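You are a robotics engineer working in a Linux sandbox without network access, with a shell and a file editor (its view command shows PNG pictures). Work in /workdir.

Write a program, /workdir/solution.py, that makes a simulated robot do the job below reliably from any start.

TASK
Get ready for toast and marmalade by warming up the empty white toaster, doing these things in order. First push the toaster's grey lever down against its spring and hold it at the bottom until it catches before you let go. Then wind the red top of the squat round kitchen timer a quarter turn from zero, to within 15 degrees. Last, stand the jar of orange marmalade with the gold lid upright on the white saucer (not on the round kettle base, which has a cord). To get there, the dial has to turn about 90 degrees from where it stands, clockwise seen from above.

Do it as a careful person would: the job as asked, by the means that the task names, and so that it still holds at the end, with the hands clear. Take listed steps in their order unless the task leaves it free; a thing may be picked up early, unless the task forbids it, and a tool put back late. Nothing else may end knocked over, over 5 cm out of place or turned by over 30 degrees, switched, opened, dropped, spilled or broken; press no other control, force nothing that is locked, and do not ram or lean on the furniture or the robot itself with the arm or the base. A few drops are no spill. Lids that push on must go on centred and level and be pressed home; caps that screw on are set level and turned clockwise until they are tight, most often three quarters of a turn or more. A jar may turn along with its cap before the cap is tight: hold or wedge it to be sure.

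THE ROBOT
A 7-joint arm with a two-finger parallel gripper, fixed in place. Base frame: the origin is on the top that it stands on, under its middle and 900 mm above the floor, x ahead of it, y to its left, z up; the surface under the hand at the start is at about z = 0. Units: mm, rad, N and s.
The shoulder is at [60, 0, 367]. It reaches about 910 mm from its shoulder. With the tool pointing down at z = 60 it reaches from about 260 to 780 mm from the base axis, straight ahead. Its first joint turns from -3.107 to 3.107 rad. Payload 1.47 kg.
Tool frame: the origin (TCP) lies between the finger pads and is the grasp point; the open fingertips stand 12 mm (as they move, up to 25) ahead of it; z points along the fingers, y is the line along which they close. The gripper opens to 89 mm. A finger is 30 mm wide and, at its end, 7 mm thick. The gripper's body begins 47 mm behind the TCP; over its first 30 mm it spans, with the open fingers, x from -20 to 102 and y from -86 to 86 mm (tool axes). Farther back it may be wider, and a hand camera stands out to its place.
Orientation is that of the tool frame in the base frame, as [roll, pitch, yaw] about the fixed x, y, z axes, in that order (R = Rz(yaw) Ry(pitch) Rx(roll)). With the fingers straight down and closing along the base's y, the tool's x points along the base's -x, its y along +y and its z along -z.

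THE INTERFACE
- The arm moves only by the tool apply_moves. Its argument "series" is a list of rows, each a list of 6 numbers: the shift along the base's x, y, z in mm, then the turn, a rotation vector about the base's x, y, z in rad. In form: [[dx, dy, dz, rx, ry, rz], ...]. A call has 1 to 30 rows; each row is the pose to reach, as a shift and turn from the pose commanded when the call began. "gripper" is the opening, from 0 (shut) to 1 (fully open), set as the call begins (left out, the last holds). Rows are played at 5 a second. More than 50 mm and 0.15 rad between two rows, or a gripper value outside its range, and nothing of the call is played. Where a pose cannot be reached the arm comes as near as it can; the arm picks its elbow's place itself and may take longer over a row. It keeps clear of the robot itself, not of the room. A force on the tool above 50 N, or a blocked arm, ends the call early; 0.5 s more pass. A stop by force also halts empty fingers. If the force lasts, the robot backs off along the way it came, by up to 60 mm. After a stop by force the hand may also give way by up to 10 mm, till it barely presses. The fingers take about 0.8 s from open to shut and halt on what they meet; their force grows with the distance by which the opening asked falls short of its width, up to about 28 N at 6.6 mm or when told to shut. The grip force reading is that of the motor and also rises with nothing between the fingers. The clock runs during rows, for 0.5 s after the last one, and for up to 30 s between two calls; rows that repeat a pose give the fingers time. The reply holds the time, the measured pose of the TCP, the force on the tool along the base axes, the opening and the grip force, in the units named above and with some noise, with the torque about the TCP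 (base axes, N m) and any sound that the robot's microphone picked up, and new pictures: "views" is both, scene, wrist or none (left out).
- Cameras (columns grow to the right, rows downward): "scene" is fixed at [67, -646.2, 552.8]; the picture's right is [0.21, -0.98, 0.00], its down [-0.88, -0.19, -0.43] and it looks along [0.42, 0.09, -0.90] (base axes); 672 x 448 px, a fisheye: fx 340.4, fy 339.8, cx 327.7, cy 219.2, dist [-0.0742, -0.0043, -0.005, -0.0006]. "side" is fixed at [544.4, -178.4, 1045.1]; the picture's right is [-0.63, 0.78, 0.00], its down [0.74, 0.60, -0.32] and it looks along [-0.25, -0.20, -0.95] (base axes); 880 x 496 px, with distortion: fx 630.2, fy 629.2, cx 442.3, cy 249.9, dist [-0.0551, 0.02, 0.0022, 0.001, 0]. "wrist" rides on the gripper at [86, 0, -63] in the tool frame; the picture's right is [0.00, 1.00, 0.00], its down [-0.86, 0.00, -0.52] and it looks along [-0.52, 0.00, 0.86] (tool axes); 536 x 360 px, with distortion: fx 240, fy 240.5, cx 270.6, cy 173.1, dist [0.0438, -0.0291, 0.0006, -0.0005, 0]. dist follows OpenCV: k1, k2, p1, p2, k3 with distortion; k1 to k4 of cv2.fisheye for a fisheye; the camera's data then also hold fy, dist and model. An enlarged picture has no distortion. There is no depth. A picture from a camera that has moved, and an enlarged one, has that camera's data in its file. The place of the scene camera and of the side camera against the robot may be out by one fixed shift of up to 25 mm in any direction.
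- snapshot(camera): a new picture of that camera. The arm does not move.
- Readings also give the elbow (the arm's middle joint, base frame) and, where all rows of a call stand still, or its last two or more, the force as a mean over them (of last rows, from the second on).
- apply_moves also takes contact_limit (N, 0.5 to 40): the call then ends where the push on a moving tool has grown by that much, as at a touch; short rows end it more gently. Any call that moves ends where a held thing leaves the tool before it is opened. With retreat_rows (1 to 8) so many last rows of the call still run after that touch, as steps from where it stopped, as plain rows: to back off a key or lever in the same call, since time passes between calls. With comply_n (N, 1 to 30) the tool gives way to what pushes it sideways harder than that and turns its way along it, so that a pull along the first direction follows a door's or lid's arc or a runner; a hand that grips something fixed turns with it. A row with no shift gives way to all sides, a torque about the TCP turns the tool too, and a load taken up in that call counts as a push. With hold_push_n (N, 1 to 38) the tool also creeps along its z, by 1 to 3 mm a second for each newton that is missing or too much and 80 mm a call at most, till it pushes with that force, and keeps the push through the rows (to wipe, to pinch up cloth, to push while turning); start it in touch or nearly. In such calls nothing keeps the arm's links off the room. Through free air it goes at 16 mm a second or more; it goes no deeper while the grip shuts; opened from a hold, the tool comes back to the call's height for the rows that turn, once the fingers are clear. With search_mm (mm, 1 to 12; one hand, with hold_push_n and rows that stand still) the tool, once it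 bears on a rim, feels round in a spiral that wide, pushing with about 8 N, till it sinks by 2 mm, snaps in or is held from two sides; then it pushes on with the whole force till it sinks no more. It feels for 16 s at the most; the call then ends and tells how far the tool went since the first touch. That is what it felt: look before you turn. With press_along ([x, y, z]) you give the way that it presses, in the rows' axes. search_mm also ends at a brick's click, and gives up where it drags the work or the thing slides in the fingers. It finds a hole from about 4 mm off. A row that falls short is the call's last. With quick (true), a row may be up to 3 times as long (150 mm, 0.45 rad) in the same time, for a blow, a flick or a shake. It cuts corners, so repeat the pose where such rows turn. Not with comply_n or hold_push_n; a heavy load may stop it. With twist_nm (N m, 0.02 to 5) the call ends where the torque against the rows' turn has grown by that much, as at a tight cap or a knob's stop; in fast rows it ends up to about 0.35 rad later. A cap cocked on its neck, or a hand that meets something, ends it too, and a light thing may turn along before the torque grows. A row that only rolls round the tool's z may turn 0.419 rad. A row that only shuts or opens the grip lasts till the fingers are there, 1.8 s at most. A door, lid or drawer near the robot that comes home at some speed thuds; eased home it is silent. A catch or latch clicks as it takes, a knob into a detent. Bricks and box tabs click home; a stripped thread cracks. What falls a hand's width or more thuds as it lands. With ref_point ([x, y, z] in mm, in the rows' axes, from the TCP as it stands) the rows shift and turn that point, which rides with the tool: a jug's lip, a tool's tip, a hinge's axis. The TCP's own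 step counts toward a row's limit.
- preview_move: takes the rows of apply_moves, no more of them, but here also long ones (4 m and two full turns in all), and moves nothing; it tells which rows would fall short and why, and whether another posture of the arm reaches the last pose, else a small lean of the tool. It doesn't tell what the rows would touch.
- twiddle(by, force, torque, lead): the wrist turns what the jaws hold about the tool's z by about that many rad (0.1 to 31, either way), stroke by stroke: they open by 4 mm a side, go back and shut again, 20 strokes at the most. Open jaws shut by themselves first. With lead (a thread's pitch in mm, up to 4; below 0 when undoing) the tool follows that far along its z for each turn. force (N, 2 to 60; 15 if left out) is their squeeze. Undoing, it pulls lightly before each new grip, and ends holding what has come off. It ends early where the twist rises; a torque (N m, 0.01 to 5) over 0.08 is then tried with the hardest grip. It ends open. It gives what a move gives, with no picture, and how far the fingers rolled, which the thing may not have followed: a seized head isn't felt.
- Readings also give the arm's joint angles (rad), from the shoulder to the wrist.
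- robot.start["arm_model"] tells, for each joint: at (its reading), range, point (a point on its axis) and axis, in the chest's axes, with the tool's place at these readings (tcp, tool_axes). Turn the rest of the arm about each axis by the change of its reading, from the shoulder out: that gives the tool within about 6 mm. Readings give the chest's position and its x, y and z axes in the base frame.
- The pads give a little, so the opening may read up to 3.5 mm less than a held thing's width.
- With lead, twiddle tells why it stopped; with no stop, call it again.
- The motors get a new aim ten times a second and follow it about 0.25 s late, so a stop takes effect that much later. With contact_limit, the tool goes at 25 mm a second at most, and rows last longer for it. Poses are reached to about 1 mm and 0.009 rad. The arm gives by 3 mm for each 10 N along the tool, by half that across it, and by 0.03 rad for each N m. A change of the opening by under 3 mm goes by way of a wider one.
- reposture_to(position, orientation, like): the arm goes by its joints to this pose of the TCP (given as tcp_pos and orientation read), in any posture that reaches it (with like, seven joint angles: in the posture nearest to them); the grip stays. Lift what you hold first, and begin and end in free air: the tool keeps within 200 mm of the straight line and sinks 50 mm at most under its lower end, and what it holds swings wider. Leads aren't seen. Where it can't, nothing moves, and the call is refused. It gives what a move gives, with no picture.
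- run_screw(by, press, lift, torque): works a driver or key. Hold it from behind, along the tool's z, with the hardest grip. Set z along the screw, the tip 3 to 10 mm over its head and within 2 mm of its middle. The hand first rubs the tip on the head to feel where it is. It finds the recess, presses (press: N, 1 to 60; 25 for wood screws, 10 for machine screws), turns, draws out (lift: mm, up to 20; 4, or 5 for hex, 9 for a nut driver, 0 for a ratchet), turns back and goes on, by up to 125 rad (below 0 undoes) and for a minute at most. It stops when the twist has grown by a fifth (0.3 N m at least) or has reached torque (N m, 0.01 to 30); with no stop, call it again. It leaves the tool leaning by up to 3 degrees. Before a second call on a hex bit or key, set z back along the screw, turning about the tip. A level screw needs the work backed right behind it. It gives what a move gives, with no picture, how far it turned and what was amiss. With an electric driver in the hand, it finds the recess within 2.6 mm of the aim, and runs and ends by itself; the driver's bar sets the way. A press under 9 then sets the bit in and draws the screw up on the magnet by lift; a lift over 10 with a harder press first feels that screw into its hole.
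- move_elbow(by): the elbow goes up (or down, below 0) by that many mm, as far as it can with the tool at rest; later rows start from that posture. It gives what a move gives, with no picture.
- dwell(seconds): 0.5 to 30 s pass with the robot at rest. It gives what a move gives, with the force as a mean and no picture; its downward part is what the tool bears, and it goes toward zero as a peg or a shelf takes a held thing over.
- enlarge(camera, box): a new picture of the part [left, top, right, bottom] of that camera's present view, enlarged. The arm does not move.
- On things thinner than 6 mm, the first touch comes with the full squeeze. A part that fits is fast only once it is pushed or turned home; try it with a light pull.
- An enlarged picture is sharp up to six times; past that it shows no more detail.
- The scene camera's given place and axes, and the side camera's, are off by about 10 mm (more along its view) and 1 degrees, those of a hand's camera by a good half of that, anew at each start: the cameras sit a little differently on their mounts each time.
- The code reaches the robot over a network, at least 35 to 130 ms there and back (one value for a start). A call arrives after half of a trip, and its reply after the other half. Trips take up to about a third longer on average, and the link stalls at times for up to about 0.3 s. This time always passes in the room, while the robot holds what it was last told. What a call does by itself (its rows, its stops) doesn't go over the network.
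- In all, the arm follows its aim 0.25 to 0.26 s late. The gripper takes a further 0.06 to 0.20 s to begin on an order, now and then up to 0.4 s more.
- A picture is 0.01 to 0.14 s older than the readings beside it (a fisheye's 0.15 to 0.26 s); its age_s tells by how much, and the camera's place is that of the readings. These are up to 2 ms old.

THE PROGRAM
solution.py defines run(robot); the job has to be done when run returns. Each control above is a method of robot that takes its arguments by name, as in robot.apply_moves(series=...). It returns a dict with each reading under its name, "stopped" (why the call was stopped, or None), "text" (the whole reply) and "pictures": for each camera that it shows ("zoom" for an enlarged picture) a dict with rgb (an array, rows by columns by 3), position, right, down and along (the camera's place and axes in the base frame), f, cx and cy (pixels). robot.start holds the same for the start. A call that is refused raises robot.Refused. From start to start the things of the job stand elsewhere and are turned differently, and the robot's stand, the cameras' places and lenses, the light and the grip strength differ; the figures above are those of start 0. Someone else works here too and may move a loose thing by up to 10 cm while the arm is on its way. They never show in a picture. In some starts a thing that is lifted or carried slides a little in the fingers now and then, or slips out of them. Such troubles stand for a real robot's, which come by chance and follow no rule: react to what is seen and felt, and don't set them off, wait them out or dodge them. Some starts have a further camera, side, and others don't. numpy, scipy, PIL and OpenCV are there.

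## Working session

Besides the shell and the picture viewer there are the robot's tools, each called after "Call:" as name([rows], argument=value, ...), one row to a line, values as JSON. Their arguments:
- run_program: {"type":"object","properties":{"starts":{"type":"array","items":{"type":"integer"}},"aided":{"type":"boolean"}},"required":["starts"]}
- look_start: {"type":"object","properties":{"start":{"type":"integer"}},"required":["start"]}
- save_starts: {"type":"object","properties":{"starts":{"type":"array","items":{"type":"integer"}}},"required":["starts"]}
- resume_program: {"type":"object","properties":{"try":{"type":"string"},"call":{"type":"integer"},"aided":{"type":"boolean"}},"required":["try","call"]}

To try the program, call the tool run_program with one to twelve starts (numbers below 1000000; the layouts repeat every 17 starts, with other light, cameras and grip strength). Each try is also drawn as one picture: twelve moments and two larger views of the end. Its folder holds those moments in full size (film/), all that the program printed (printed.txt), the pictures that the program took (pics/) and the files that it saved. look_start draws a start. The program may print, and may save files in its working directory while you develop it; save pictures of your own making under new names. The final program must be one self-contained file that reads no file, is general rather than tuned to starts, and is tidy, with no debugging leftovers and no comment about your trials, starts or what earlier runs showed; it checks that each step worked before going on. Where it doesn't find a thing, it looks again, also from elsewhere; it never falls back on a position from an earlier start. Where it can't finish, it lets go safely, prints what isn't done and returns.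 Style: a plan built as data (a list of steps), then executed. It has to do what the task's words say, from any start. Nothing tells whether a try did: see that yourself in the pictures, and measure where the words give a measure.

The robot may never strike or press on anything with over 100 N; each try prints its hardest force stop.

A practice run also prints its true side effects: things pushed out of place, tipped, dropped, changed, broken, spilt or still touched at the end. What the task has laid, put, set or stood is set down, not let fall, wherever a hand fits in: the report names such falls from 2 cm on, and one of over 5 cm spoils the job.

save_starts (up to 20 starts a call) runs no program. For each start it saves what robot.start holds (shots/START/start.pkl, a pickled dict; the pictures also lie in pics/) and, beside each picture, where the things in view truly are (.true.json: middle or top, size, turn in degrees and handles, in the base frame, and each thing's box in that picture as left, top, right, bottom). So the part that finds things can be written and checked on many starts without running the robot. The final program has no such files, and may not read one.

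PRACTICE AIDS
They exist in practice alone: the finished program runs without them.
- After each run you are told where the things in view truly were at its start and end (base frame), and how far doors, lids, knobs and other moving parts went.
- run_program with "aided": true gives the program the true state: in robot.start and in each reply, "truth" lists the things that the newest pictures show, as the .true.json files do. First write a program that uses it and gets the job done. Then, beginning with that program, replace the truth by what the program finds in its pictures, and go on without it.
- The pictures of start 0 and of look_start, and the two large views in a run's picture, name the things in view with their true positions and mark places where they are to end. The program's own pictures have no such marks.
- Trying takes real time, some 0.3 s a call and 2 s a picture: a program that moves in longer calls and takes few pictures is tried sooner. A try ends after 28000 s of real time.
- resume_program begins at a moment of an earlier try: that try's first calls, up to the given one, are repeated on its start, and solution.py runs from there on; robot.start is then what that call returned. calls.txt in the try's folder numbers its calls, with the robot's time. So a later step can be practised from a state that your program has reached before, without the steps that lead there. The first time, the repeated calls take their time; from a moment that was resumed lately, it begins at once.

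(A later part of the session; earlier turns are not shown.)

```bash
cd /workdir && ls && ls dev runs && cat build.sh dev/build.sh 2>/dev/null; wc -l dev/p*.py dev/shim.py
```

```text
dev
pics
runs
shots
solution.py
start0
dev:
build.sh
explore1.py
explore2.py
explore3.py
final.py
geo.py
lib1.py
m.png
m1.png
m2.png
m3.png
m4.png
m5.png
mont.py
mounts.py
p1_vision.py
p2_arm.py
p3_steps.py
shim.py
summ.py
t1.py
t10.py
t11.py
t12.py
t13.py
t2.py
t3.py
t4.py
t5.py
t6.py
t7.py
t8.py
t9.py

runs:
002_start5
003_start0
004_start0
005_start1
005_start10
005_start3
005_start5
005_start6
005_start8
006_start0
007_start0
#!/bin/bash
# build.sh [debug]
cd /workdir/dev
cat p1_vision.py p2_arm.py p3_steps.py > final.py
if [ "$1" = debug ]; then cat final.py shim.py > ../solution.py; else cp final.py ../solution.py; fi
python3 -m py_compile ../solution.py && wc -l ../solution.py; rm -rf ../__pycache__
  440 dev/p1_vision.py
  232 dev/p2_arm.py
  367 dev/p3_steps.py
   74 dev/shim.py
 1113 total
```

```bash
cd /workdir && cat dev/p1_vision.py
```

```text
"""Warm up the toaster, wind the kitchen timer a quarter turn, stand the marmalade on the saucer.

The toaster pops up by itself and the timer runs down, so everything is found and
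measured first; the three actions then follow each other with short looks between.
Lengths are in mm and angles in degrees unless a name says otherwise.
"""
from collections import namedtuple
from itertools import combinations, product

import cv2
import numpy as np
from scipy.optimize import least_squares
from scipy.spatial.transform import Rotation

UP = np.array([0.0, 0.0, 1.0])

# The robot. Places on the hand are in the tool frame; a box is its low and its high corner.
SHOULDER = np.array([60.0, 0.0, 367.0])
CAMERA, CAMERA_AIM = np.array([86.0, 0.0, -63.0]), np.array([-0.517, 0.0, 0.856])
WRIST = np.array([-76.0, 0.0, -247.0])
SHUT_FINGERTIP = np.array([0.0, 7.0, 24.5])
HAND_BOXES = [
    ((-15, 44, -15), (15, 60, 18)), ((-15, -60, -15), (15, -44, 18)),    # fingers
    ((-18, 44, -47), (18, 80, -20)), ((-18, -80, -47), (18, -44, -20)),  # their links
    ((-20, -86, -77), (20, 86, -47)), ((20, -30, -95), (102, 30, -47)),  # body and camera
    ((-42, -42, -290), (42, 42, -95)), ((-120, -42, -290), (-42, 42, -205)),
]
MAX_ROLL = 160.0                # of the hand against the arm, either way
WRIST_RANGE = (205.0, 637.0)    # least distance from the first joint's axis, greatest from the shoulder

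# The things. An outline is a list of (height, radius) rings; a bulk is an upright box
# with half its length and width given, grown all round by a radius.
Ring = namedtuple("Ring", "height radius")
Bulk = namedtuple("Bulk", "height radius length width", defaults=(0.0, 0.0))
BULK = {
    "toaster": Bulk(190.0, 25.0, 110.0, 53.0),
    "timer": Bulk(62.0, 31.0),
    "jar": Bulk(107.0, 36.0),
    "saucer": Bulk(20.0, 75.0),
    "kettle base": Bulk(23.0, 92.0),
    "bottle": Bulk(215.0, 45.0),
}
NEEDED = ("toaster", "timer", "jar", "saucer")
DIAL_OUTLINE = [(48.5, 31.2), (53.0, 30.4), (57.5, 27.2), (62.0, 21.5)]
LID_OUTLINE = [(95.0, 27.0), (102.0, 28.3), (107.0, 29.3)]
CAP_OUTLINE = [(182.0, 33.5), (195.0, 33.5), (206.0, 32.0)]
SAUCER_RIM, SAUCER_WELL = Ring(17.0, 72.0), Ring(5.0, 40.0)
KETTLE_RADII = (76.0, 90.0)
SLOT_Z, SLOT_LENGTH, SLOT_WIDTH, SLOT_SPACING = 177.0, 137.0, 28.0, 60.0
LEVER_AHEAD, FACE_AHEAD = 152.0, 133.5      # from the middle of the bread slots
LEVER_TOP, LEVER_TRAVEL = 148.0, 58.0
SLIT_HEIGHTS = np.arange(102.0, 142.0)      # of the slit that the lever hides while it is up
INDEX_HEIGHTS = np.arange(24.0, 31.1, 1.0)  # of the red mark on the timer's body
SCALE_HEIGHTS = np.arange(36.0, 47.1, 0.5)  # of the printed band on its dial
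EDGE_INSET = 1.4                            # pixels by which a colour patch ends short of its rim

# The job.
WIND, WIND_TOLERANCE = 93.0, 7.0            # a little over a quarter turn, as the timer runs down
TRAVEL_Z = 195.0
DIAL_GRIP_Z, DIAL_CLOSE_Z, DIAL_VIEW_Z = 60.0, 94.0, 175.0
JAR_GRIP_Z, JAR_TILT = 72.0, 50.0
CARRY_LOW, CARRY_HIGH = 15.0, 40.0          # the jar's foot over the bare counter, and over rims
SAUCER_STAND_OFF = 128.0                    # from here the saucer shows beside the held jar
LOOKOUTS = [                                # swing, distance from the shoulder, height, roll, tilt
    (0, 440, 400, 0, 31), (6, 520, 390, 0, 60), (-6, 430, 360, 75, 12), (0, 400, 360, -75, 12),
    (0, 420, 430, -155, 0), (-15, 520, 400, 0, 55), (0, 520, 400, 155, 0), (8, 340, 400, 0, 10),
]


class Trouble(Exception):
    """A try at a step went wrong; the message says how."""


def direction(angle):
    """The level unit vector at that azimuth (or one for each of many)."""
    a = np.radians(angle)
    return np.stack([np.cos(a), np.sin(a), np.zeros_like(a)], axis=-1)


def azimuth(vector):
    return float(np.degrees(np.arctan2(vector[1], vector[0])))


def wrap(angle):
    return (angle + 180.0) % 360.0 - 180.0


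def at_height(point, z):
    return np.array([point[0], point[1], z], dtype=float)


def apart(a, b):
    """Distance seen from above."""
    return float(np.hypot(a[0] - b[0], a[1] - b[1]))


def bearing(point):
    """The azimuth of a point, seen from the arm's first joint."""
    return azimuth(point - SHOULDER)


# ---------------------------------------------------------------- cameras

class View:
    """A picture with its camera; a mount correction (shift, turn in rad) may be put on it."""

    def __init__(self, picture, mount=np.zeros(6)):
        self.rgb = np.ascontiguousarray(picture["rgb"], dtype=np.uint8)
        self.f = float(picture["f"])
        self.matrix = np.array([[self.f, 0, picture["cx"]],
                                [0, picture.get("fy", self.f), picture["cy"]], [0, 0, 1.0]])
        self.dist = np.array(picture.get("dist", np.zeros(5)), dtype=float)
        self.fisheye = picture.get("model") == "fisheye"
        self.given_origin = np.array(picture["position"], dtype=float)
        axes = np.column_stack([picture["right"], picture["down"], picture["along"]])
        self.given_axes = Rotation.from_matrix(axes).as_matrix()
        self.remount(mount)

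    def remount(self, mount):
        self.origin = self.given_origin + self.given_axes @ mount[:3]
        self.axes = self.given_axes @ Rotation.from_rotvec(mount[3:]).as_matrix()

    def own_rays(self, pixels):
        """Unit rays in the camera's own axes."""
        undistort = cv2.fisheye.undistortPoints if self.fisheye else cv2.undistortPoints
        flat = undistort(np.array(pixels, dtype=float).reshape(-1, 1, 2), self.matrix, self.dist)
        rays = np.column_stack([flat.reshape(-1, 2), np.ones(len(flat))])
        return rays / np.linalg.norm(rays, axis=1, keepdims=True)

    def rays(self, pixels):
        return self.own_rays(pixels) @ self.axes.T

    def project(self, points):
        """Pixels of points, and which of them fall in the picture."""
        local = (np.asarray(points, dtype=float) - self.origin) @ self.axes
        depth = np.maximum(local[..., 2], 1e-3)
        x, y = local[..., 0] / depth, local[..., 1] / depth
        r2 = x * x + y * y
        k = self.dist
        if self.fisheye:
            r = np.sqrt(r2) + 1e-9
            t2 = np.arctan(r) ** 2
            gain = np.arctan(r) / r * (1 + t2 * (k[0] + t2 * (k[1] + t2 * (k[2] + t2 * k[3]))))
            x, y, valid = x * gain, y * gain, r2 < 9
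        else:
            valid = r2 < 2.2
            r2 = np.minimum(r2, 2.2)
            gain = 1 + r2 * (k[0] + r2 * (k[1] + r2 * k[4]))
            x, y = (x * gain + 2 * k[2] * x * y + k[3] * (r2 + 2 * x * x),
                    y * gain + 2 * k[3] * x * y + k[2] * (r2 + 2 * y * y))
        pixels = np.stack([x, y], axis=-1) * np.diag(self.matrix)[:2] + self.matrix[:2, 2]
        size = np.array(self.rgb.shape[1::-1])
        return pixels, valid & np.all((pixels >= 1) & (pixels <= size - 2), axis=-1)

    def sample(self, points):
        """Colours at a rows-by-columns array of points, and which of them are in the picture."""
        pixels, inside = self.project(points)
        pixels = np.where(inside[..., None], pixels, 0).astype(np.float32)
        colours = cv2.remap(self.rgb, pixels[..., 0], pixels[..., 1], cv2.INTER_LINEAR)
        return colours.astype(np.float32), inside

    def plan(self, centre, half, z, step):
        """The level plane at height z seen from above: its points, colours and visibility."""
        ticks = np.arange(-half, half + step / 2, step)
        x, y = np.meshgrid(centre[0] + ticks, centre[1] + ticks)
        points = np.stack([x, y, np.full_like(x, z)], axis=-1)
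        return (points, *self.sample(points))


def calibrate_mount(views):
    """How the hand's camera really sits: the correction that makes rays to matched spots meet."""
    sift = cv2.SIFT_create(contrastThreshold=0.015)
    spots = []
    for view in views:
        keys, codes = sift.detectAndCompute(cv2.cvtColor(view.rgb, cv2.COLOR_RGB2GRAY), None)
        spots.append((view.own_rays([k.pt for k in keys]), codes) if len(keys) > 2 else None)
    pairs = []
    for i, j in combinations(range(len(views)), 2):
        if spots[i] and spots[j] and np.linalg.norm(views[i].given_origin - views[j].given_origin) > 40:
            for best, second in cv2.BFMatcher().knnMatch(spots[i][1], spots[j][1], k=2):
                if best.distance < 0.75 * second.distance:
                    pairs.append((i, j, spots[i][0][best.queryIdx], spots[j][0][best.trainIdx]))
    if len(pairs) < 40:
        raise Trouble("the hand's pictures have too little in common to calibrate its camera")
    first, second, first_rays, second_rays = map(np.array, zip(*pairs))
    given_axes = np.array([view.given_axes for view in views])
    given_origins = np.array([view.given_origin for view in views])

    def misses(mount):
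        """By how many pixels each pair of rays misses, and how far off they pass each other."""
        axes = given_axes @ Rotation.from_rotvec(mount[3:]).as_matrix()
        origins = given_origins + given_axes @ mount[:3]
        a = np.einsum("nij,nj->ni", axes[first], first_rays)
        b = np.einsum("nij,nj->ni", axes[second], second_rays)
        base = origins[second] - origins[first]
        across_a, across_b, normal = np.cross(base, a), np.cross(base, b), np.cross(a, b)
        miss = views[0].f * np.sum(across_a * b, 1) / np.sqrt(np.sum(across_a ** 2 + across_b ** 2, 1))
        ranges = np.minimum(np.sum(across_a * normal, 1), np.sum(across_b * normal, 1))
        return miss, ranges / (np.sum(normal ** 2, 1) + 1e-12)

    mount, spread = np.zeros(6), np.array([6.0, 6.0, 6.0, 0.01, 0.01, 0.01])
    for gate, scale in ((20.0, 3.0), (4.0, 1.0), (2.0, 0.5)):
        miss, ranges = misses(mount)
        use = (np.abs(miss) < gate) & (ranges > 140) & (ranges < 3000)
        mount = least_squares(lambda m: np.append(misses(m)[0][use], 0.3 * m / spread), mount,
                              loss="cauchy", f_scale=scale, x_scale=spread).x
    return mount


# ---------------------------------------------------------------- finding things

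def balanced(rgb):
    """The colour channels, scaled so that the counter and the like come out white."""
    rgb = cv2.GaussianBlur(rgb, (0, 0), 0.7).astype(np.float32)
    some = rgb[::4, ::4].reshape(-1, 3)
    pale = some[(some.min(1) > 0.62 * some.max(1)) & (some.max(1) < 250)]
    if len(pale) < 200:
        pale = some
    white = np.median(pale[pale.sum(1) >= np.median(pale.sum(1))], axis=0)
    return np.moveaxis(rgb / np.maximum(white, 1.0), -1, 0)


def is_red(r, g, b):
    return (r > 1.6 * g) & (r > 0.16) & (g - b < 0.13 * (r - b))


def is_gold(r, g, b):
    return (b < 0.58 * g) & (r > 0.16) & (g - b > 0.5 * (r - b)) & (r > 0.98 * g)


def is_blue(r, g, b):
    return (b > 1.9 * r) & (b > 1.35 * g) & (b > 0.2)


COLOURED = {"timer": (is_red, DIAL_OUTLINE), "jar": (is_gold, LID_OUTLINE), "bottle": (is_blue, CAP_OUTLINE)}


def patch_edges(view, colour):
    """The edge pixels of each patch of that colour, less those on the picture's border."""
    mask = colour(*balanced(view.rgb)).astype(np.uint8)
    mask = cv2.morphologyEx(mask, cv2.MORPH_CLOSE, np.ones((3, 3), np.uint8))
    mask = cv2.morphologyEx(mask, cv2.MORPH_OPEN, np.ones((3, 3), np.uint8))
    size = np.array(mask.shape[::-1])
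    for contour in cv2.findContours(mask, cv2.RETR_EXTERNAL, cv2.CHAIN_APPROX_NONE)[0]:
        edge = contour[:, 0, :].astype(float)
        edge = edge[np.all((edge > 1) & (edge < size - 2), axis=1)]
        if len(edge) >= 30 and cv2.contourArea(contour) > 100:
            yield edge[::len(edge) // 120 + 1], cv2.contourArea(contour)


def fit_outline(view, edge, outline, guess, free_height=False):
    """The foot of the upright round thing with that outline, and the share of its girth that fits."""
    rays = view.rays(edge)
    rays[:, 2] = np.minimum(rays[:, 2], -0.05)
    heights, radii = np.array(outline).T

    def spokes(foot):
        reach = (heights[:, None] + (foot[2] if free_height else guess[2]) - view.origin[2]) / rays[:, 2]
        offsets = view.origin[:2] + reach[..., None] * rays[:, :2] - foot[:2]
        gaps = (np.linalg.norm(offsets, axis=-1) - radii[:, None]) * view.f / np.abs(reach)
        return gaps.min(axis=0) + EDGE_INSET, offsets[len(heights) // 2]

    foot = np.array(guess[:3 if free_height else 2], dtype=float)
    girth = view.f * radii.max() / np.linalg.norm(at_height(guess, guess[2] + heights[0]) - view.origin)
    for scale in (0.15 * girth, 1.0):
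        foot = least_squares(lambda p: spokes(p)[0], foot, loss="cauchy", f_scale=scale, max_nfev=25).x
    gaps, offsets = spokes(foot)
    good = offsets[np.abs(gaps) < 1.5 + 0.03 * girth]
    sectors = np.unique(np.floor(np.degrees(np.arctan2(good[:, 1], good[:, 0])) / 15))
    return (foot if free_height else at_height(foot, guess[2])), len(sectors) / 24


def find_coloured(view, name, z=0.0):
    """Where things with the top of the timer, the jar or the bottle stand, if they stand at height z."""
    colour, outline = COLOURED[name]
    height, radius = outline[len(outline) // 2]
    found = []
    for edge, area in patch_edges(view, colour):
        ray = view.rays([(edge.min(axis=0) + edge.max(axis=0)) / 2])[0]
        reach = (z + height - view.origin[2]) / min(ray[2], -1e-3)
        if ray[2] > -0.3 or not 0 < reach < 1600:
            continue
        if not 0.3 < area / (np.pi * (view.f * radius / reach) ** 2) < 3.5:
            continue
        foot, share = fit_outline(view, edge, outline, at_height(view.origin + reach * ray, z))
        if share >= 0.55:
            found.append(foot)
    return found


def find_held_jar(view, guess):
    """The foot of the jar that is near the guess, at whatever height it hangs; None if not seen."""
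    edges = sorted(patch_edges(view, is_gold), key=lambda patch: -patch[1])
    for edge, _ in edges[:2]:
        foot, share = fit_outline(view, edge, LID_OUTLINE, guess, free_height=True)
        if share >= 0.4 and np.linalg.norm(foot - guess) < 45:
            return foot
    return None


def ring_scores(grey, inside, radii):
    """For each radius (in cells), how well the edges round each cell follow a circle: 0 to 1."""
    grey = cv2.GaussianBlur(np.log(grey + 10), (0, 0), 0.8)
    slope = cv2.Sobel(grey, cv2.CV_32F, 1, 0) + 1j * cv2.Sobel(grey, cv2.CV_32F, 0, 1)
    field = slope ** 2 / (np.abs(slope) ** 2 + 0.15 ** 2)
    field *= cv2.erode(inside.astype(np.uint8), np.ones((7, 7), np.uint8))
    for radius in radii:
        ticks = np.arange(-int(radius) - 3, int(radius) + 4)
        spoke = ticks[None, :] + 1j * ticks[:, None]
        weight = np.exp(-0.5 * ((np.abs(spoke) - radius) / 0.8) ** 2)
        kernel = weight / weight.sum() * np.exp(2j * np.angle(spoke))
        yield sum(cv2.filter2D(part(field).astype(np.float32), -1, part(kernel).astype(np.float32),
                               borderType=cv2.BORDER_CONSTANT) for part in (np.real, np.imag))


def fit_saucer_rim(view, guess):
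    """The saucer's middle from where its white glaze ends, and the share of the rim that fits."""
    z, radius = SAUCER_RIM
    spokes = direction(np.arange(0.0, 360.0, 3.0))
    middle, share = np.array(guess[:2], dtype=float), 0.0
    for half in (7.0, 3.5):
        steps = np.arange(radius + 1 - half, radius + 1 + half, 0.5)
        colours, inside = view.sample(at_height(middle, z) + steps[None, :, None] * spokes[:, None, :])
        blue = cv2.GaussianBlur(colours[..., 2], (5, 1), 1.0)
        fall = (blue[:, :-2] - blue[:, 2:]) / (blue[:, :-2] + 30)
        use = inside.all(axis=1) & (fall.max(axis=1) > 0.02) & (blue[:, 0] > 0.55 * np.percentile(blue[:, 0], 85))
        if use.sum() < 15:
            return at_height(middle, 0.0), 0.0
        first = np.argmax(fall > 0.6 * fall.max(axis=1, keepdims=True), axis=1)
        rim = (middle + steps[first + 1, None] * spokes[:, :2])[use]
        fit = least_squares(lambda p: np.append(np.linalg.norm(rim - p[:2], axis=1) - p[2], 2 * (p[2] - radius)),
                            [*middle, radius], loss="cauchy", f_scale=1.0, max_nfev=25)
        middle, share = fit.x[:2], np.sum(np.abs(fit.fun[:-1]) < 1.5) / len(spokes)
    return at_height(middle, 0.0), share


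def find_disc(view, name, centre, half):
    """The saucers (a rim round a well) or the kettle bases (two rims round a flat) in that square."""
    step = 2.0
    points, colours, inside = view.plan(centre, half, SAUCER_RIM.height, step)
    grey = colours.mean(axis=-1)
    radii = [SAUCER_WELL.radius, *([SAUCER_RIM.radius] if name == "saucer" else KETTLE_RADII)]
    well, *rims = ring_scores(grey, inside, np.array(radii) / step)
    if name == "saucer":
        score = rims[0] * (cv2.dilate(well, np.ones((7, 7), np.uint8)) > 0.33)
    else:
        score = np.min(rims, axis=0) * (cv2.dilate(well, np.ones((31, 31), np.uint8)) < 0.33)
    pale = cv2.blur(grey * inside, (25, 25)) > 0.4 * np.percentile(grey * inside, 98)
    peaks = pale & (score > 0.4) & (score >= cv2.dilate(score, np.ones((41, 41), np.uint8)))
    found = [at_height(point, 0.0) for point in points[peaks][np.argsort(-score[peaks])][:3]]
    if name == "saucer":
        found = [middle for middle, share in (fit_saucer_rim(view, point) for point in found) if share >= 0.4]
    return found


def find_toasters(view, centre, half):
    """Pairs of dark bread slots in that square, as (x, y, azimuth from the lever's end to the far end)."""
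    step = 1.5
    points, colours, inside = view.plan(centre, half, SLOT_Z, step)
    grey = np.where(inside, colours.mean(axis=-1), 0).astype(np.uint8)
    around = cv2.morphologyEx(grey, cv2.MORPH_CLOSE, np.ones((31, 31), np.uint8))
    for darkness in (0.5, 0.35, 0.2):
        dark = ((grey < darkness * around) & (around > 30) & inside).astype(np.uint8)
        dark = cv2.morphologyEx(dark, cv2.MORPH_OPEN, np.ones((5, 5), np.uint8))
        count, labels, stats, _ = cv2.connectedComponentsWithStats(dark)
        slots = []
        for label in range(1, count):
            if 0.6 < stats[label, cv2.CC_STAT_AREA] * step ** 2 / (SLOT_LENGTH * SLOT_WIDTH) < 1.5:
                cells = points[labels == label][:, :2]
                spread, axes = np.linalg.eigh(np.cov(cells.T))
                width, length = np.sqrt(12 * spread)
                if abs(length - SLOT_LENGTH) < 12 and abs(width - SLOT_WIDTH) < 7:
                    slots.append((cells.mean(axis=0), axes[:, 1]))
        for (a, along_a), (b, along_b) in combinations(slots, 2):
            middle = (a + b) / 2
            along = along_a + along_b * np.sign(along_a @ along_b)
            along *= np.sign(along @ middle) / np.linalg.norm(along)
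            if abs(along_a @ along_b) > 0.99 and abs(apart(a, b) - SLOT_SPACING) < 7 and abs((a - b) @ along) < 10:
                return [np.array([*middle, azimuth(along)])]
    return []


def find(view, name, centre, reach):
    """The places of that kind of thing that the picture shows within reach of the centre."""
    if name in COLOURED:
        found = find_coloured(view, name)
    elif name == "toaster":
        found = find_toasters(view, centre, reach + 100)
    else:
        found = find_disc(view, name, centre, reach + 100)
    return [place for place in found if apart(place, centre) < reach and apart(place, SHOULDER) > 180]


def agreed(sightings):
    """The place on which most sightings agree; None unless at least two do."""
    groups = [[b for b in sightings if apart(a, b) < 50] for a in sightings]
    largest = max(groups, key=len, default=[])
    return np.median(largest, axis=0) if len(largest) >= 2 else None


def slit_showing(view, toaster):
    """How much shows of the dark slit above a lever that is down: 0 to 1."""
    face = at_height(toaster, 0.0) - FACE_AHEAD * direction(toaster[2])
    sideways = np.arange(-12.0, 12.1, 0.5)[None, :, None] * direction(toaster[2] + 90)
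    colours, inside = view.sample(face + SLIT_HEIGHTS[:, None, None] * UP + sideways)
    grey = colours.mean(axis=-1)
    beside = np.minimum(grey[:, :8].max(axis=1), grey[:, -8:].max(axis=1))
    return float(np.mean(inside.all(axis=1) & (grey[:, 8:-8].min(axis=1) < 0.4 * beside)))


def unroll_timer(view, timer):
    """The timer's side, a column for each degree of azimuth: the ink on its scale,
    how squarely each column is seen, and how much each looks like the red index mark."""
    angles = np.arange(360.0)
    heights = np.concatenate([INDEX_HEIGHTS, SCALE_HEIGHTS])
    ring = timer + BULK["timer"].radius * direction(angles)
    colours, inside = view.sample(ring[None, :, :] + heights[:, None, None] * UP)
    facing = np.clip(1 - np.abs(wrap(angles - azimuth(view.origin - timer))) / 58, 0, 1) * inside.all(axis=0)
    body, band = colours[:len(INDEX_HEIGHTS)], colours[len(INDEX_HEIGHTS):, :, 0]
    paper = cv2.morphologyEx(np.tile(band, 3), cv2.MORPH_CLOSE, np.ones((1, 21), np.uint8))[:, 360:720]
    redness = np.median((body[..., 0] - body[..., 1]) / (body[..., 0] + body[..., 1] + 10), axis=0)
    mark = (redness - np.maximum(np.roll(redness, 7), np.roll(redness, -7))) * (facing > 0.1)
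    return 1 - band / np.maximum(paper, 1.0), facing, mark


def index_azimuth(mark):
    """Where the index mark is, or None if it doesn't show."""
    if mark.max() < 0.06:
        return None
    near = np.argmax(mark) + np.arange(-3, 4)
    return float(np.average(near, weights=np.maximum(mark[near % 360], 0)))


def scale_agreement(reference, ink, facing, turns):
    """How well the ink that is seen agrees with the reference, turned clockwise by each of the turns."""
    seen = facing > 0.15
    shown = cv2.GaussianBlur(ink, (0, 0), 1.0)[:, seen].ravel()
    reference = cv2.GaussianBlur(np.tile(reference, 3), (0, 0), 1.0)[:, 360:720]
    return np.array([np.corrcoef(np.roll(reference, -turn, axis=1)[:, seen].ravel(), shown)[0, 1]
                     for turn in turns])
```

```bash
cd /workdir && cat dev/p2_arm.py
```

```text
# ---------------------------------------------------------------- the arm

class Pose(namedtuple("Pose", "position heading lean", defaults=(np.zeros(3),))):
    """The TCP, the azimuth of the tool's x, and the fingers' lean from straight down:
    a level vector as long as that angle, with its azimuth counted from the heading."""

    @property
    def axes(self):
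        turn = Rotation.from_rotvec(np.radians(self.heading) * UP)
        tip = Rotation.from_rotvec(np.radians(np.cross(self.lean, UP)))
        return (turn * tip).as_matrix() * [1, -1, -1]

    @property
    def roll(self):
        """The heading against the arm's own, which the last joint makes up."""
        return wrap(self.heading - bearing(self.position))

    def carries(self, points):
        """Where points that are given in the tool frame are."""
        return self.position + points @ self.axes.T

    def shifted(self, shift):
        return self._replace(position=self.position + shift)

    def at_least(self, z):
        return self.shifted(max(0.0, z - self.position[2]) * UP)

    def turned(self, angle):
        return self._replace(heading=self.heading + angle)

    def turn_to(self, other):
        """The change of heading that keeps the last joint within its range."""
        return wrap(bearing(other.position) - bearing(self.position)) + other.roll - self.roll

    def line_to(self, other, parts):
        """The poses that lie those parts of the straight way to another."""
        turn = self.turn_to(other)
        return [Pose(self.position + part * (other.position - self.position), self.heading + part * turn,
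                     self.lean + part * (other.lean - self.lean)) for part in parts]


def box_points(low, high):
    return list(product(*(np.linspace(a, b, int((b - a) / 30) + 2) for a, b in zip(low, high))))


HAND = np.vstack([box_points(*box) for box in HAND_BOXES])


def way_through(*stops):
    """Poses close together along straight lines through the stops."""
    return [pose for a, b in zip(stops, stops[1:]) for pose in a.line_to(b, np.linspace(0, 1, 12)[1:])]


def out_of_reach(pose):
    """By how much the wrist would be too near the arm's foot or too far from its shoulder."""
    wrist = pose.carries(WRIST)
    return max(0.0, WRIST_RANGE[0] - apart(wrist, SHOULDER), np.linalg.norm(wrist - SHOULDER) - WRIST_RANGE[1])


class Arm:
    """The robot's controls in terms of poses, with its latest readings."""

    def __init__(self, robot):
        self.robot = robot
        self.mount = np.zeros(6)
        self.note(robot.start)

    def note(self, reply):
        """Keep the readings of a reply and tell why its call was stopped, if it was."""
        axes = Rotation.from_euler("xyz", reply["orientation"]).as_matrix()
        tilt, toward = np.arccos(np.clip(-axes[2, 2], -1, 1)), azimuth(axes[:, 2])
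        heading = azimuth(Rotation.from_rotvec(tilt * direction(toward + 90)).apply(axes[:, 0]))
        self.pose = Pose(np.array(reply["tcp_pos"], dtype=float), heading,
                         np.degrees(tilt) * direction(toward - heading))
        self.width = reply["width"]
        return reply["stopped"]

    def play(self, poses, **options):
        """Play the poses as rows, under half a turn to a call; tells why it stopped, if it did."""
        start = self.pose
        for first in range(0, len(poses), 22):
            part, back = poses[first:first + 22], start.axes.T
            rows = [np.append(pose.position - start.position,
                              Rotation.from_matrix(pose.axes @ back).as_rotvec()).tolist() for pose in part]
            stopped = self.note(self.robot.apply_moves(series=rows, **options))
            if stopped:
                return stopped
            start = part[-1]
            if np.linalg.norm(self.pose.position - start.position) > 10 or abs(self.pose.turn_to(start)) > 6:
                raise Trouble("the arm fell short of its aim")
        return None

    def move(self, *stops, step=45.0, **options):
        """Go through the stops in straight lines, easing in at the last."""
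        poses = []
        for start, stop in zip((self.pose, *stops), stops):
            turn = np.hypot(start.turn_to(stop), np.linalg.norm(stop.lean - start.lean))
            rows = max(np.linalg.norm(stop.position - start.position) / step, turn / 7.5)
            ease = [0.55, 0.2, 0.0] if stop is stops[-1] else []
            paces = [1.0] * max(1, int(np.ceil(rows - sum(ease)))) + ease
            poses += start.line_to(stop, np.cumsum(paces) / sum(paces))
        stopped = self.play(poses, **options)
        if stopped:
            raise Trouble(stopped)

    def feel(self, pose, force):
        """Go slowly toward a pose; True if something pushed back with that force on the way."""
        rows = int(np.linalg.norm(pose.position - self.pose.position) / 5) + 1
        return bool(self.play(self.pose.line_to(pose, np.arange(1, rows + 1) / rows), contact_limit=force))

    def roll(self, angle, step=20.0, sink=0.0):
        """Turn the upright hand on the spot, having first aimed that much lower."""
        rows, low = int(abs(angle) / step) + 1, self.pose.shifted(-sink * UP)
        turns = [low.turned(angle * row / rows) for row in (*range(1, rows + 1), rows)]
        stopped = self.play(([low, low] if sink else []) + turns)
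        if stopped:
            raise Trouble(stopped)

    def swing_to(self, pose):
        """Go by the joints, through free air, to a pose with the elbow up and the last joint unwound."""
        like = np.radians([bearing(pose.position), 0, 0, 115, 0, 69 - np.linalg.norm(pose.lean), -pose.roll])
        orientation = Rotation.from_matrix(pose.axes).as_euler("xyz")
        stopped = self.note(self.robot.reposture_to(
            position=pose.position.tolist(), orientation=orientation.tolist(), like=like.tolist()))
        if stopped:
            raise Trouble(stopped)

    def grip(self, opening):
        self.note(self.robot.apply_moves(series=[[0.0] * 6], gripper=opening))

    def hold_still(self, seconds):
        self.note(self.robot.dwell(seconds=seconds))

    def look(self):
        return View(self.robot.snapshot(camera="wrist")["pictures"]["wrist"], self.mount)

    def zoom(self, view, point, radius):
        """An enlarged picture of what lies round a point of the present view."""
        half = view.f * radius / np.linalg.norm(point - view.origin) * np.array([1.5, 1.0])
        middle = np.clip(view.project(point)[0], half, view.rgb.shape[1::-1] - half)
        box = [int(edge) for edge in (*(middle - half), *(middle + half))]
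        return View(self.robot.enlarge(camera="wrist", box=box)["pictures"]["zoom"], self.mount)


# ---------------------------------------------------------------- what is known, and kept up to date

class Job:
    """The arm and the latest knowledge of the things."""

    def __init__(self, robot):
        self.arm = Arm(robot)
        self.start_views = [View(picture) for picture in robot.start["pictures"].values()]
        self.views = []         # the hand's pictures that calibrate its camera
        self.places = {}        # (x, y, 0) by name; the toaster's third number is its azimuth
        self.scale = None       # the ink round the dial at zero, counted from the index mark
        self.index = None       # the azimuth of the index mark
        self.wound = 0.0
        self.hang = None        # the held jar's foot in the tool frame

    def calibrate(self):
        self.arm.mount = calibrate_mount(self.views)

    def track(self, view, name, reach=135.0):
        """Take a thing's place from a picture; False if it doesn't show near where it was."""
        last = self.places[name]
        found = find(view, name, last, reach)
        if found:
            self.places[name] = min(found, key=lambda place: apart(place, last))
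        return bool(found)

    def inspect(self, name):
        """Look at a thing from above, and from further off and from its sides if it doesn't show."""
        for distance, roll in ((340.0, 0.0), (450.0, 0.0), (400.0, 35.0), (400.0, -35.0)):
            target = at_height(self.places[name], BULK[name].height)
            tilt = np.clip((apart(target, SHOULDER) - 300) / 8.5, 0, 62)
            pose = Pose(target, bearing(target) + roll, tilt * direction(-roll))
            self.travel(pose.shifted(-pose.axes @ (CAMERA + distance * CAMERA_AIM)))
            self.views.append(self.arm.look())
            if self.track(self.views[-1], name, reach=0.6 * distance):
                return
        raise Trouble(f"the {name} is not to be seen")

    def crowding(self, poses, body=HAND, skip=()):
        """By how much the body, in any of the poses, comes nearer than a finger's width to a thing."""
        points = np.vstack([pose.carries(body) for pose in poses])
        nearest = 20.0
        for name, place in self.places.items():
            if name not in skip:
                bulk = BULK[name]
                local = (points - at_height(place, 0.0)) @ direction(np.array([place[2], place[2] + 90])).T
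                beyond = np.maximum(np.abs(local) - [bulk.length, bulk.width], 0)
                gaps = np.maximum(np.linalg.norm(beyond, axis=1) - bulk.radius, points[:, 2] - bulk.height)
                nearest = min(nearest, gaps.min())
        return 20.0 - nearest

    def travel(self, goal):
        """Take the empty hand to a pose in free air, over the top of the things if any is near the way."""
        arm = self.arm
        start, end = arm.pose.at_least(DIAL_VIEW_Z), goal
        if self.crowding(way_through(start, end)) > self.crowding([start, end]) + 3:
            top = max(BULK[name].height for name in self.places) + 75
            start, end = start.at_least(top), end.at_least(top)
        if start.position[2] > arm.pose.position[2] + 10:
            arm.move(start)
        arm.swing_to(end)
        if end.position[2] > goal.position[2] + 1:
            arm.move(goal)

    def unmoved(self, before, name, watch):
        """Look whether a thing, and those to watch, are still where they were; search for it if it is gone."""
        view = self.arm.look()
        for other in watch:
            self.track(view, other)
        if not self.track(view, name):
            self.inspect(name)
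            return False
        return all(apart(before[each], self.places[each]) < 20 for each in (name, *watch))

    def approach(self, name, choose_poses, watch):
        """Come close to a thing with open fingers, looking at it from high up and again from there.
        Gives the pose in which to take hold of it."""
        for _ in range(4):
            before = dict(self.places)
            close, grip = choose_poses(self)
            self.travel(close.at_least(TRAVEL_Z))
            if self.unmoved(before, name, watch):
                self.arm.move(close.shifted(self.places[name] - before[name]), gripper=1.0)
                if self.unmoved(before, name, watch):
                    return grip.shifted(self.places[name] - before[name])
        raise Trouble(f"the {name} is never where it was last seen")
```

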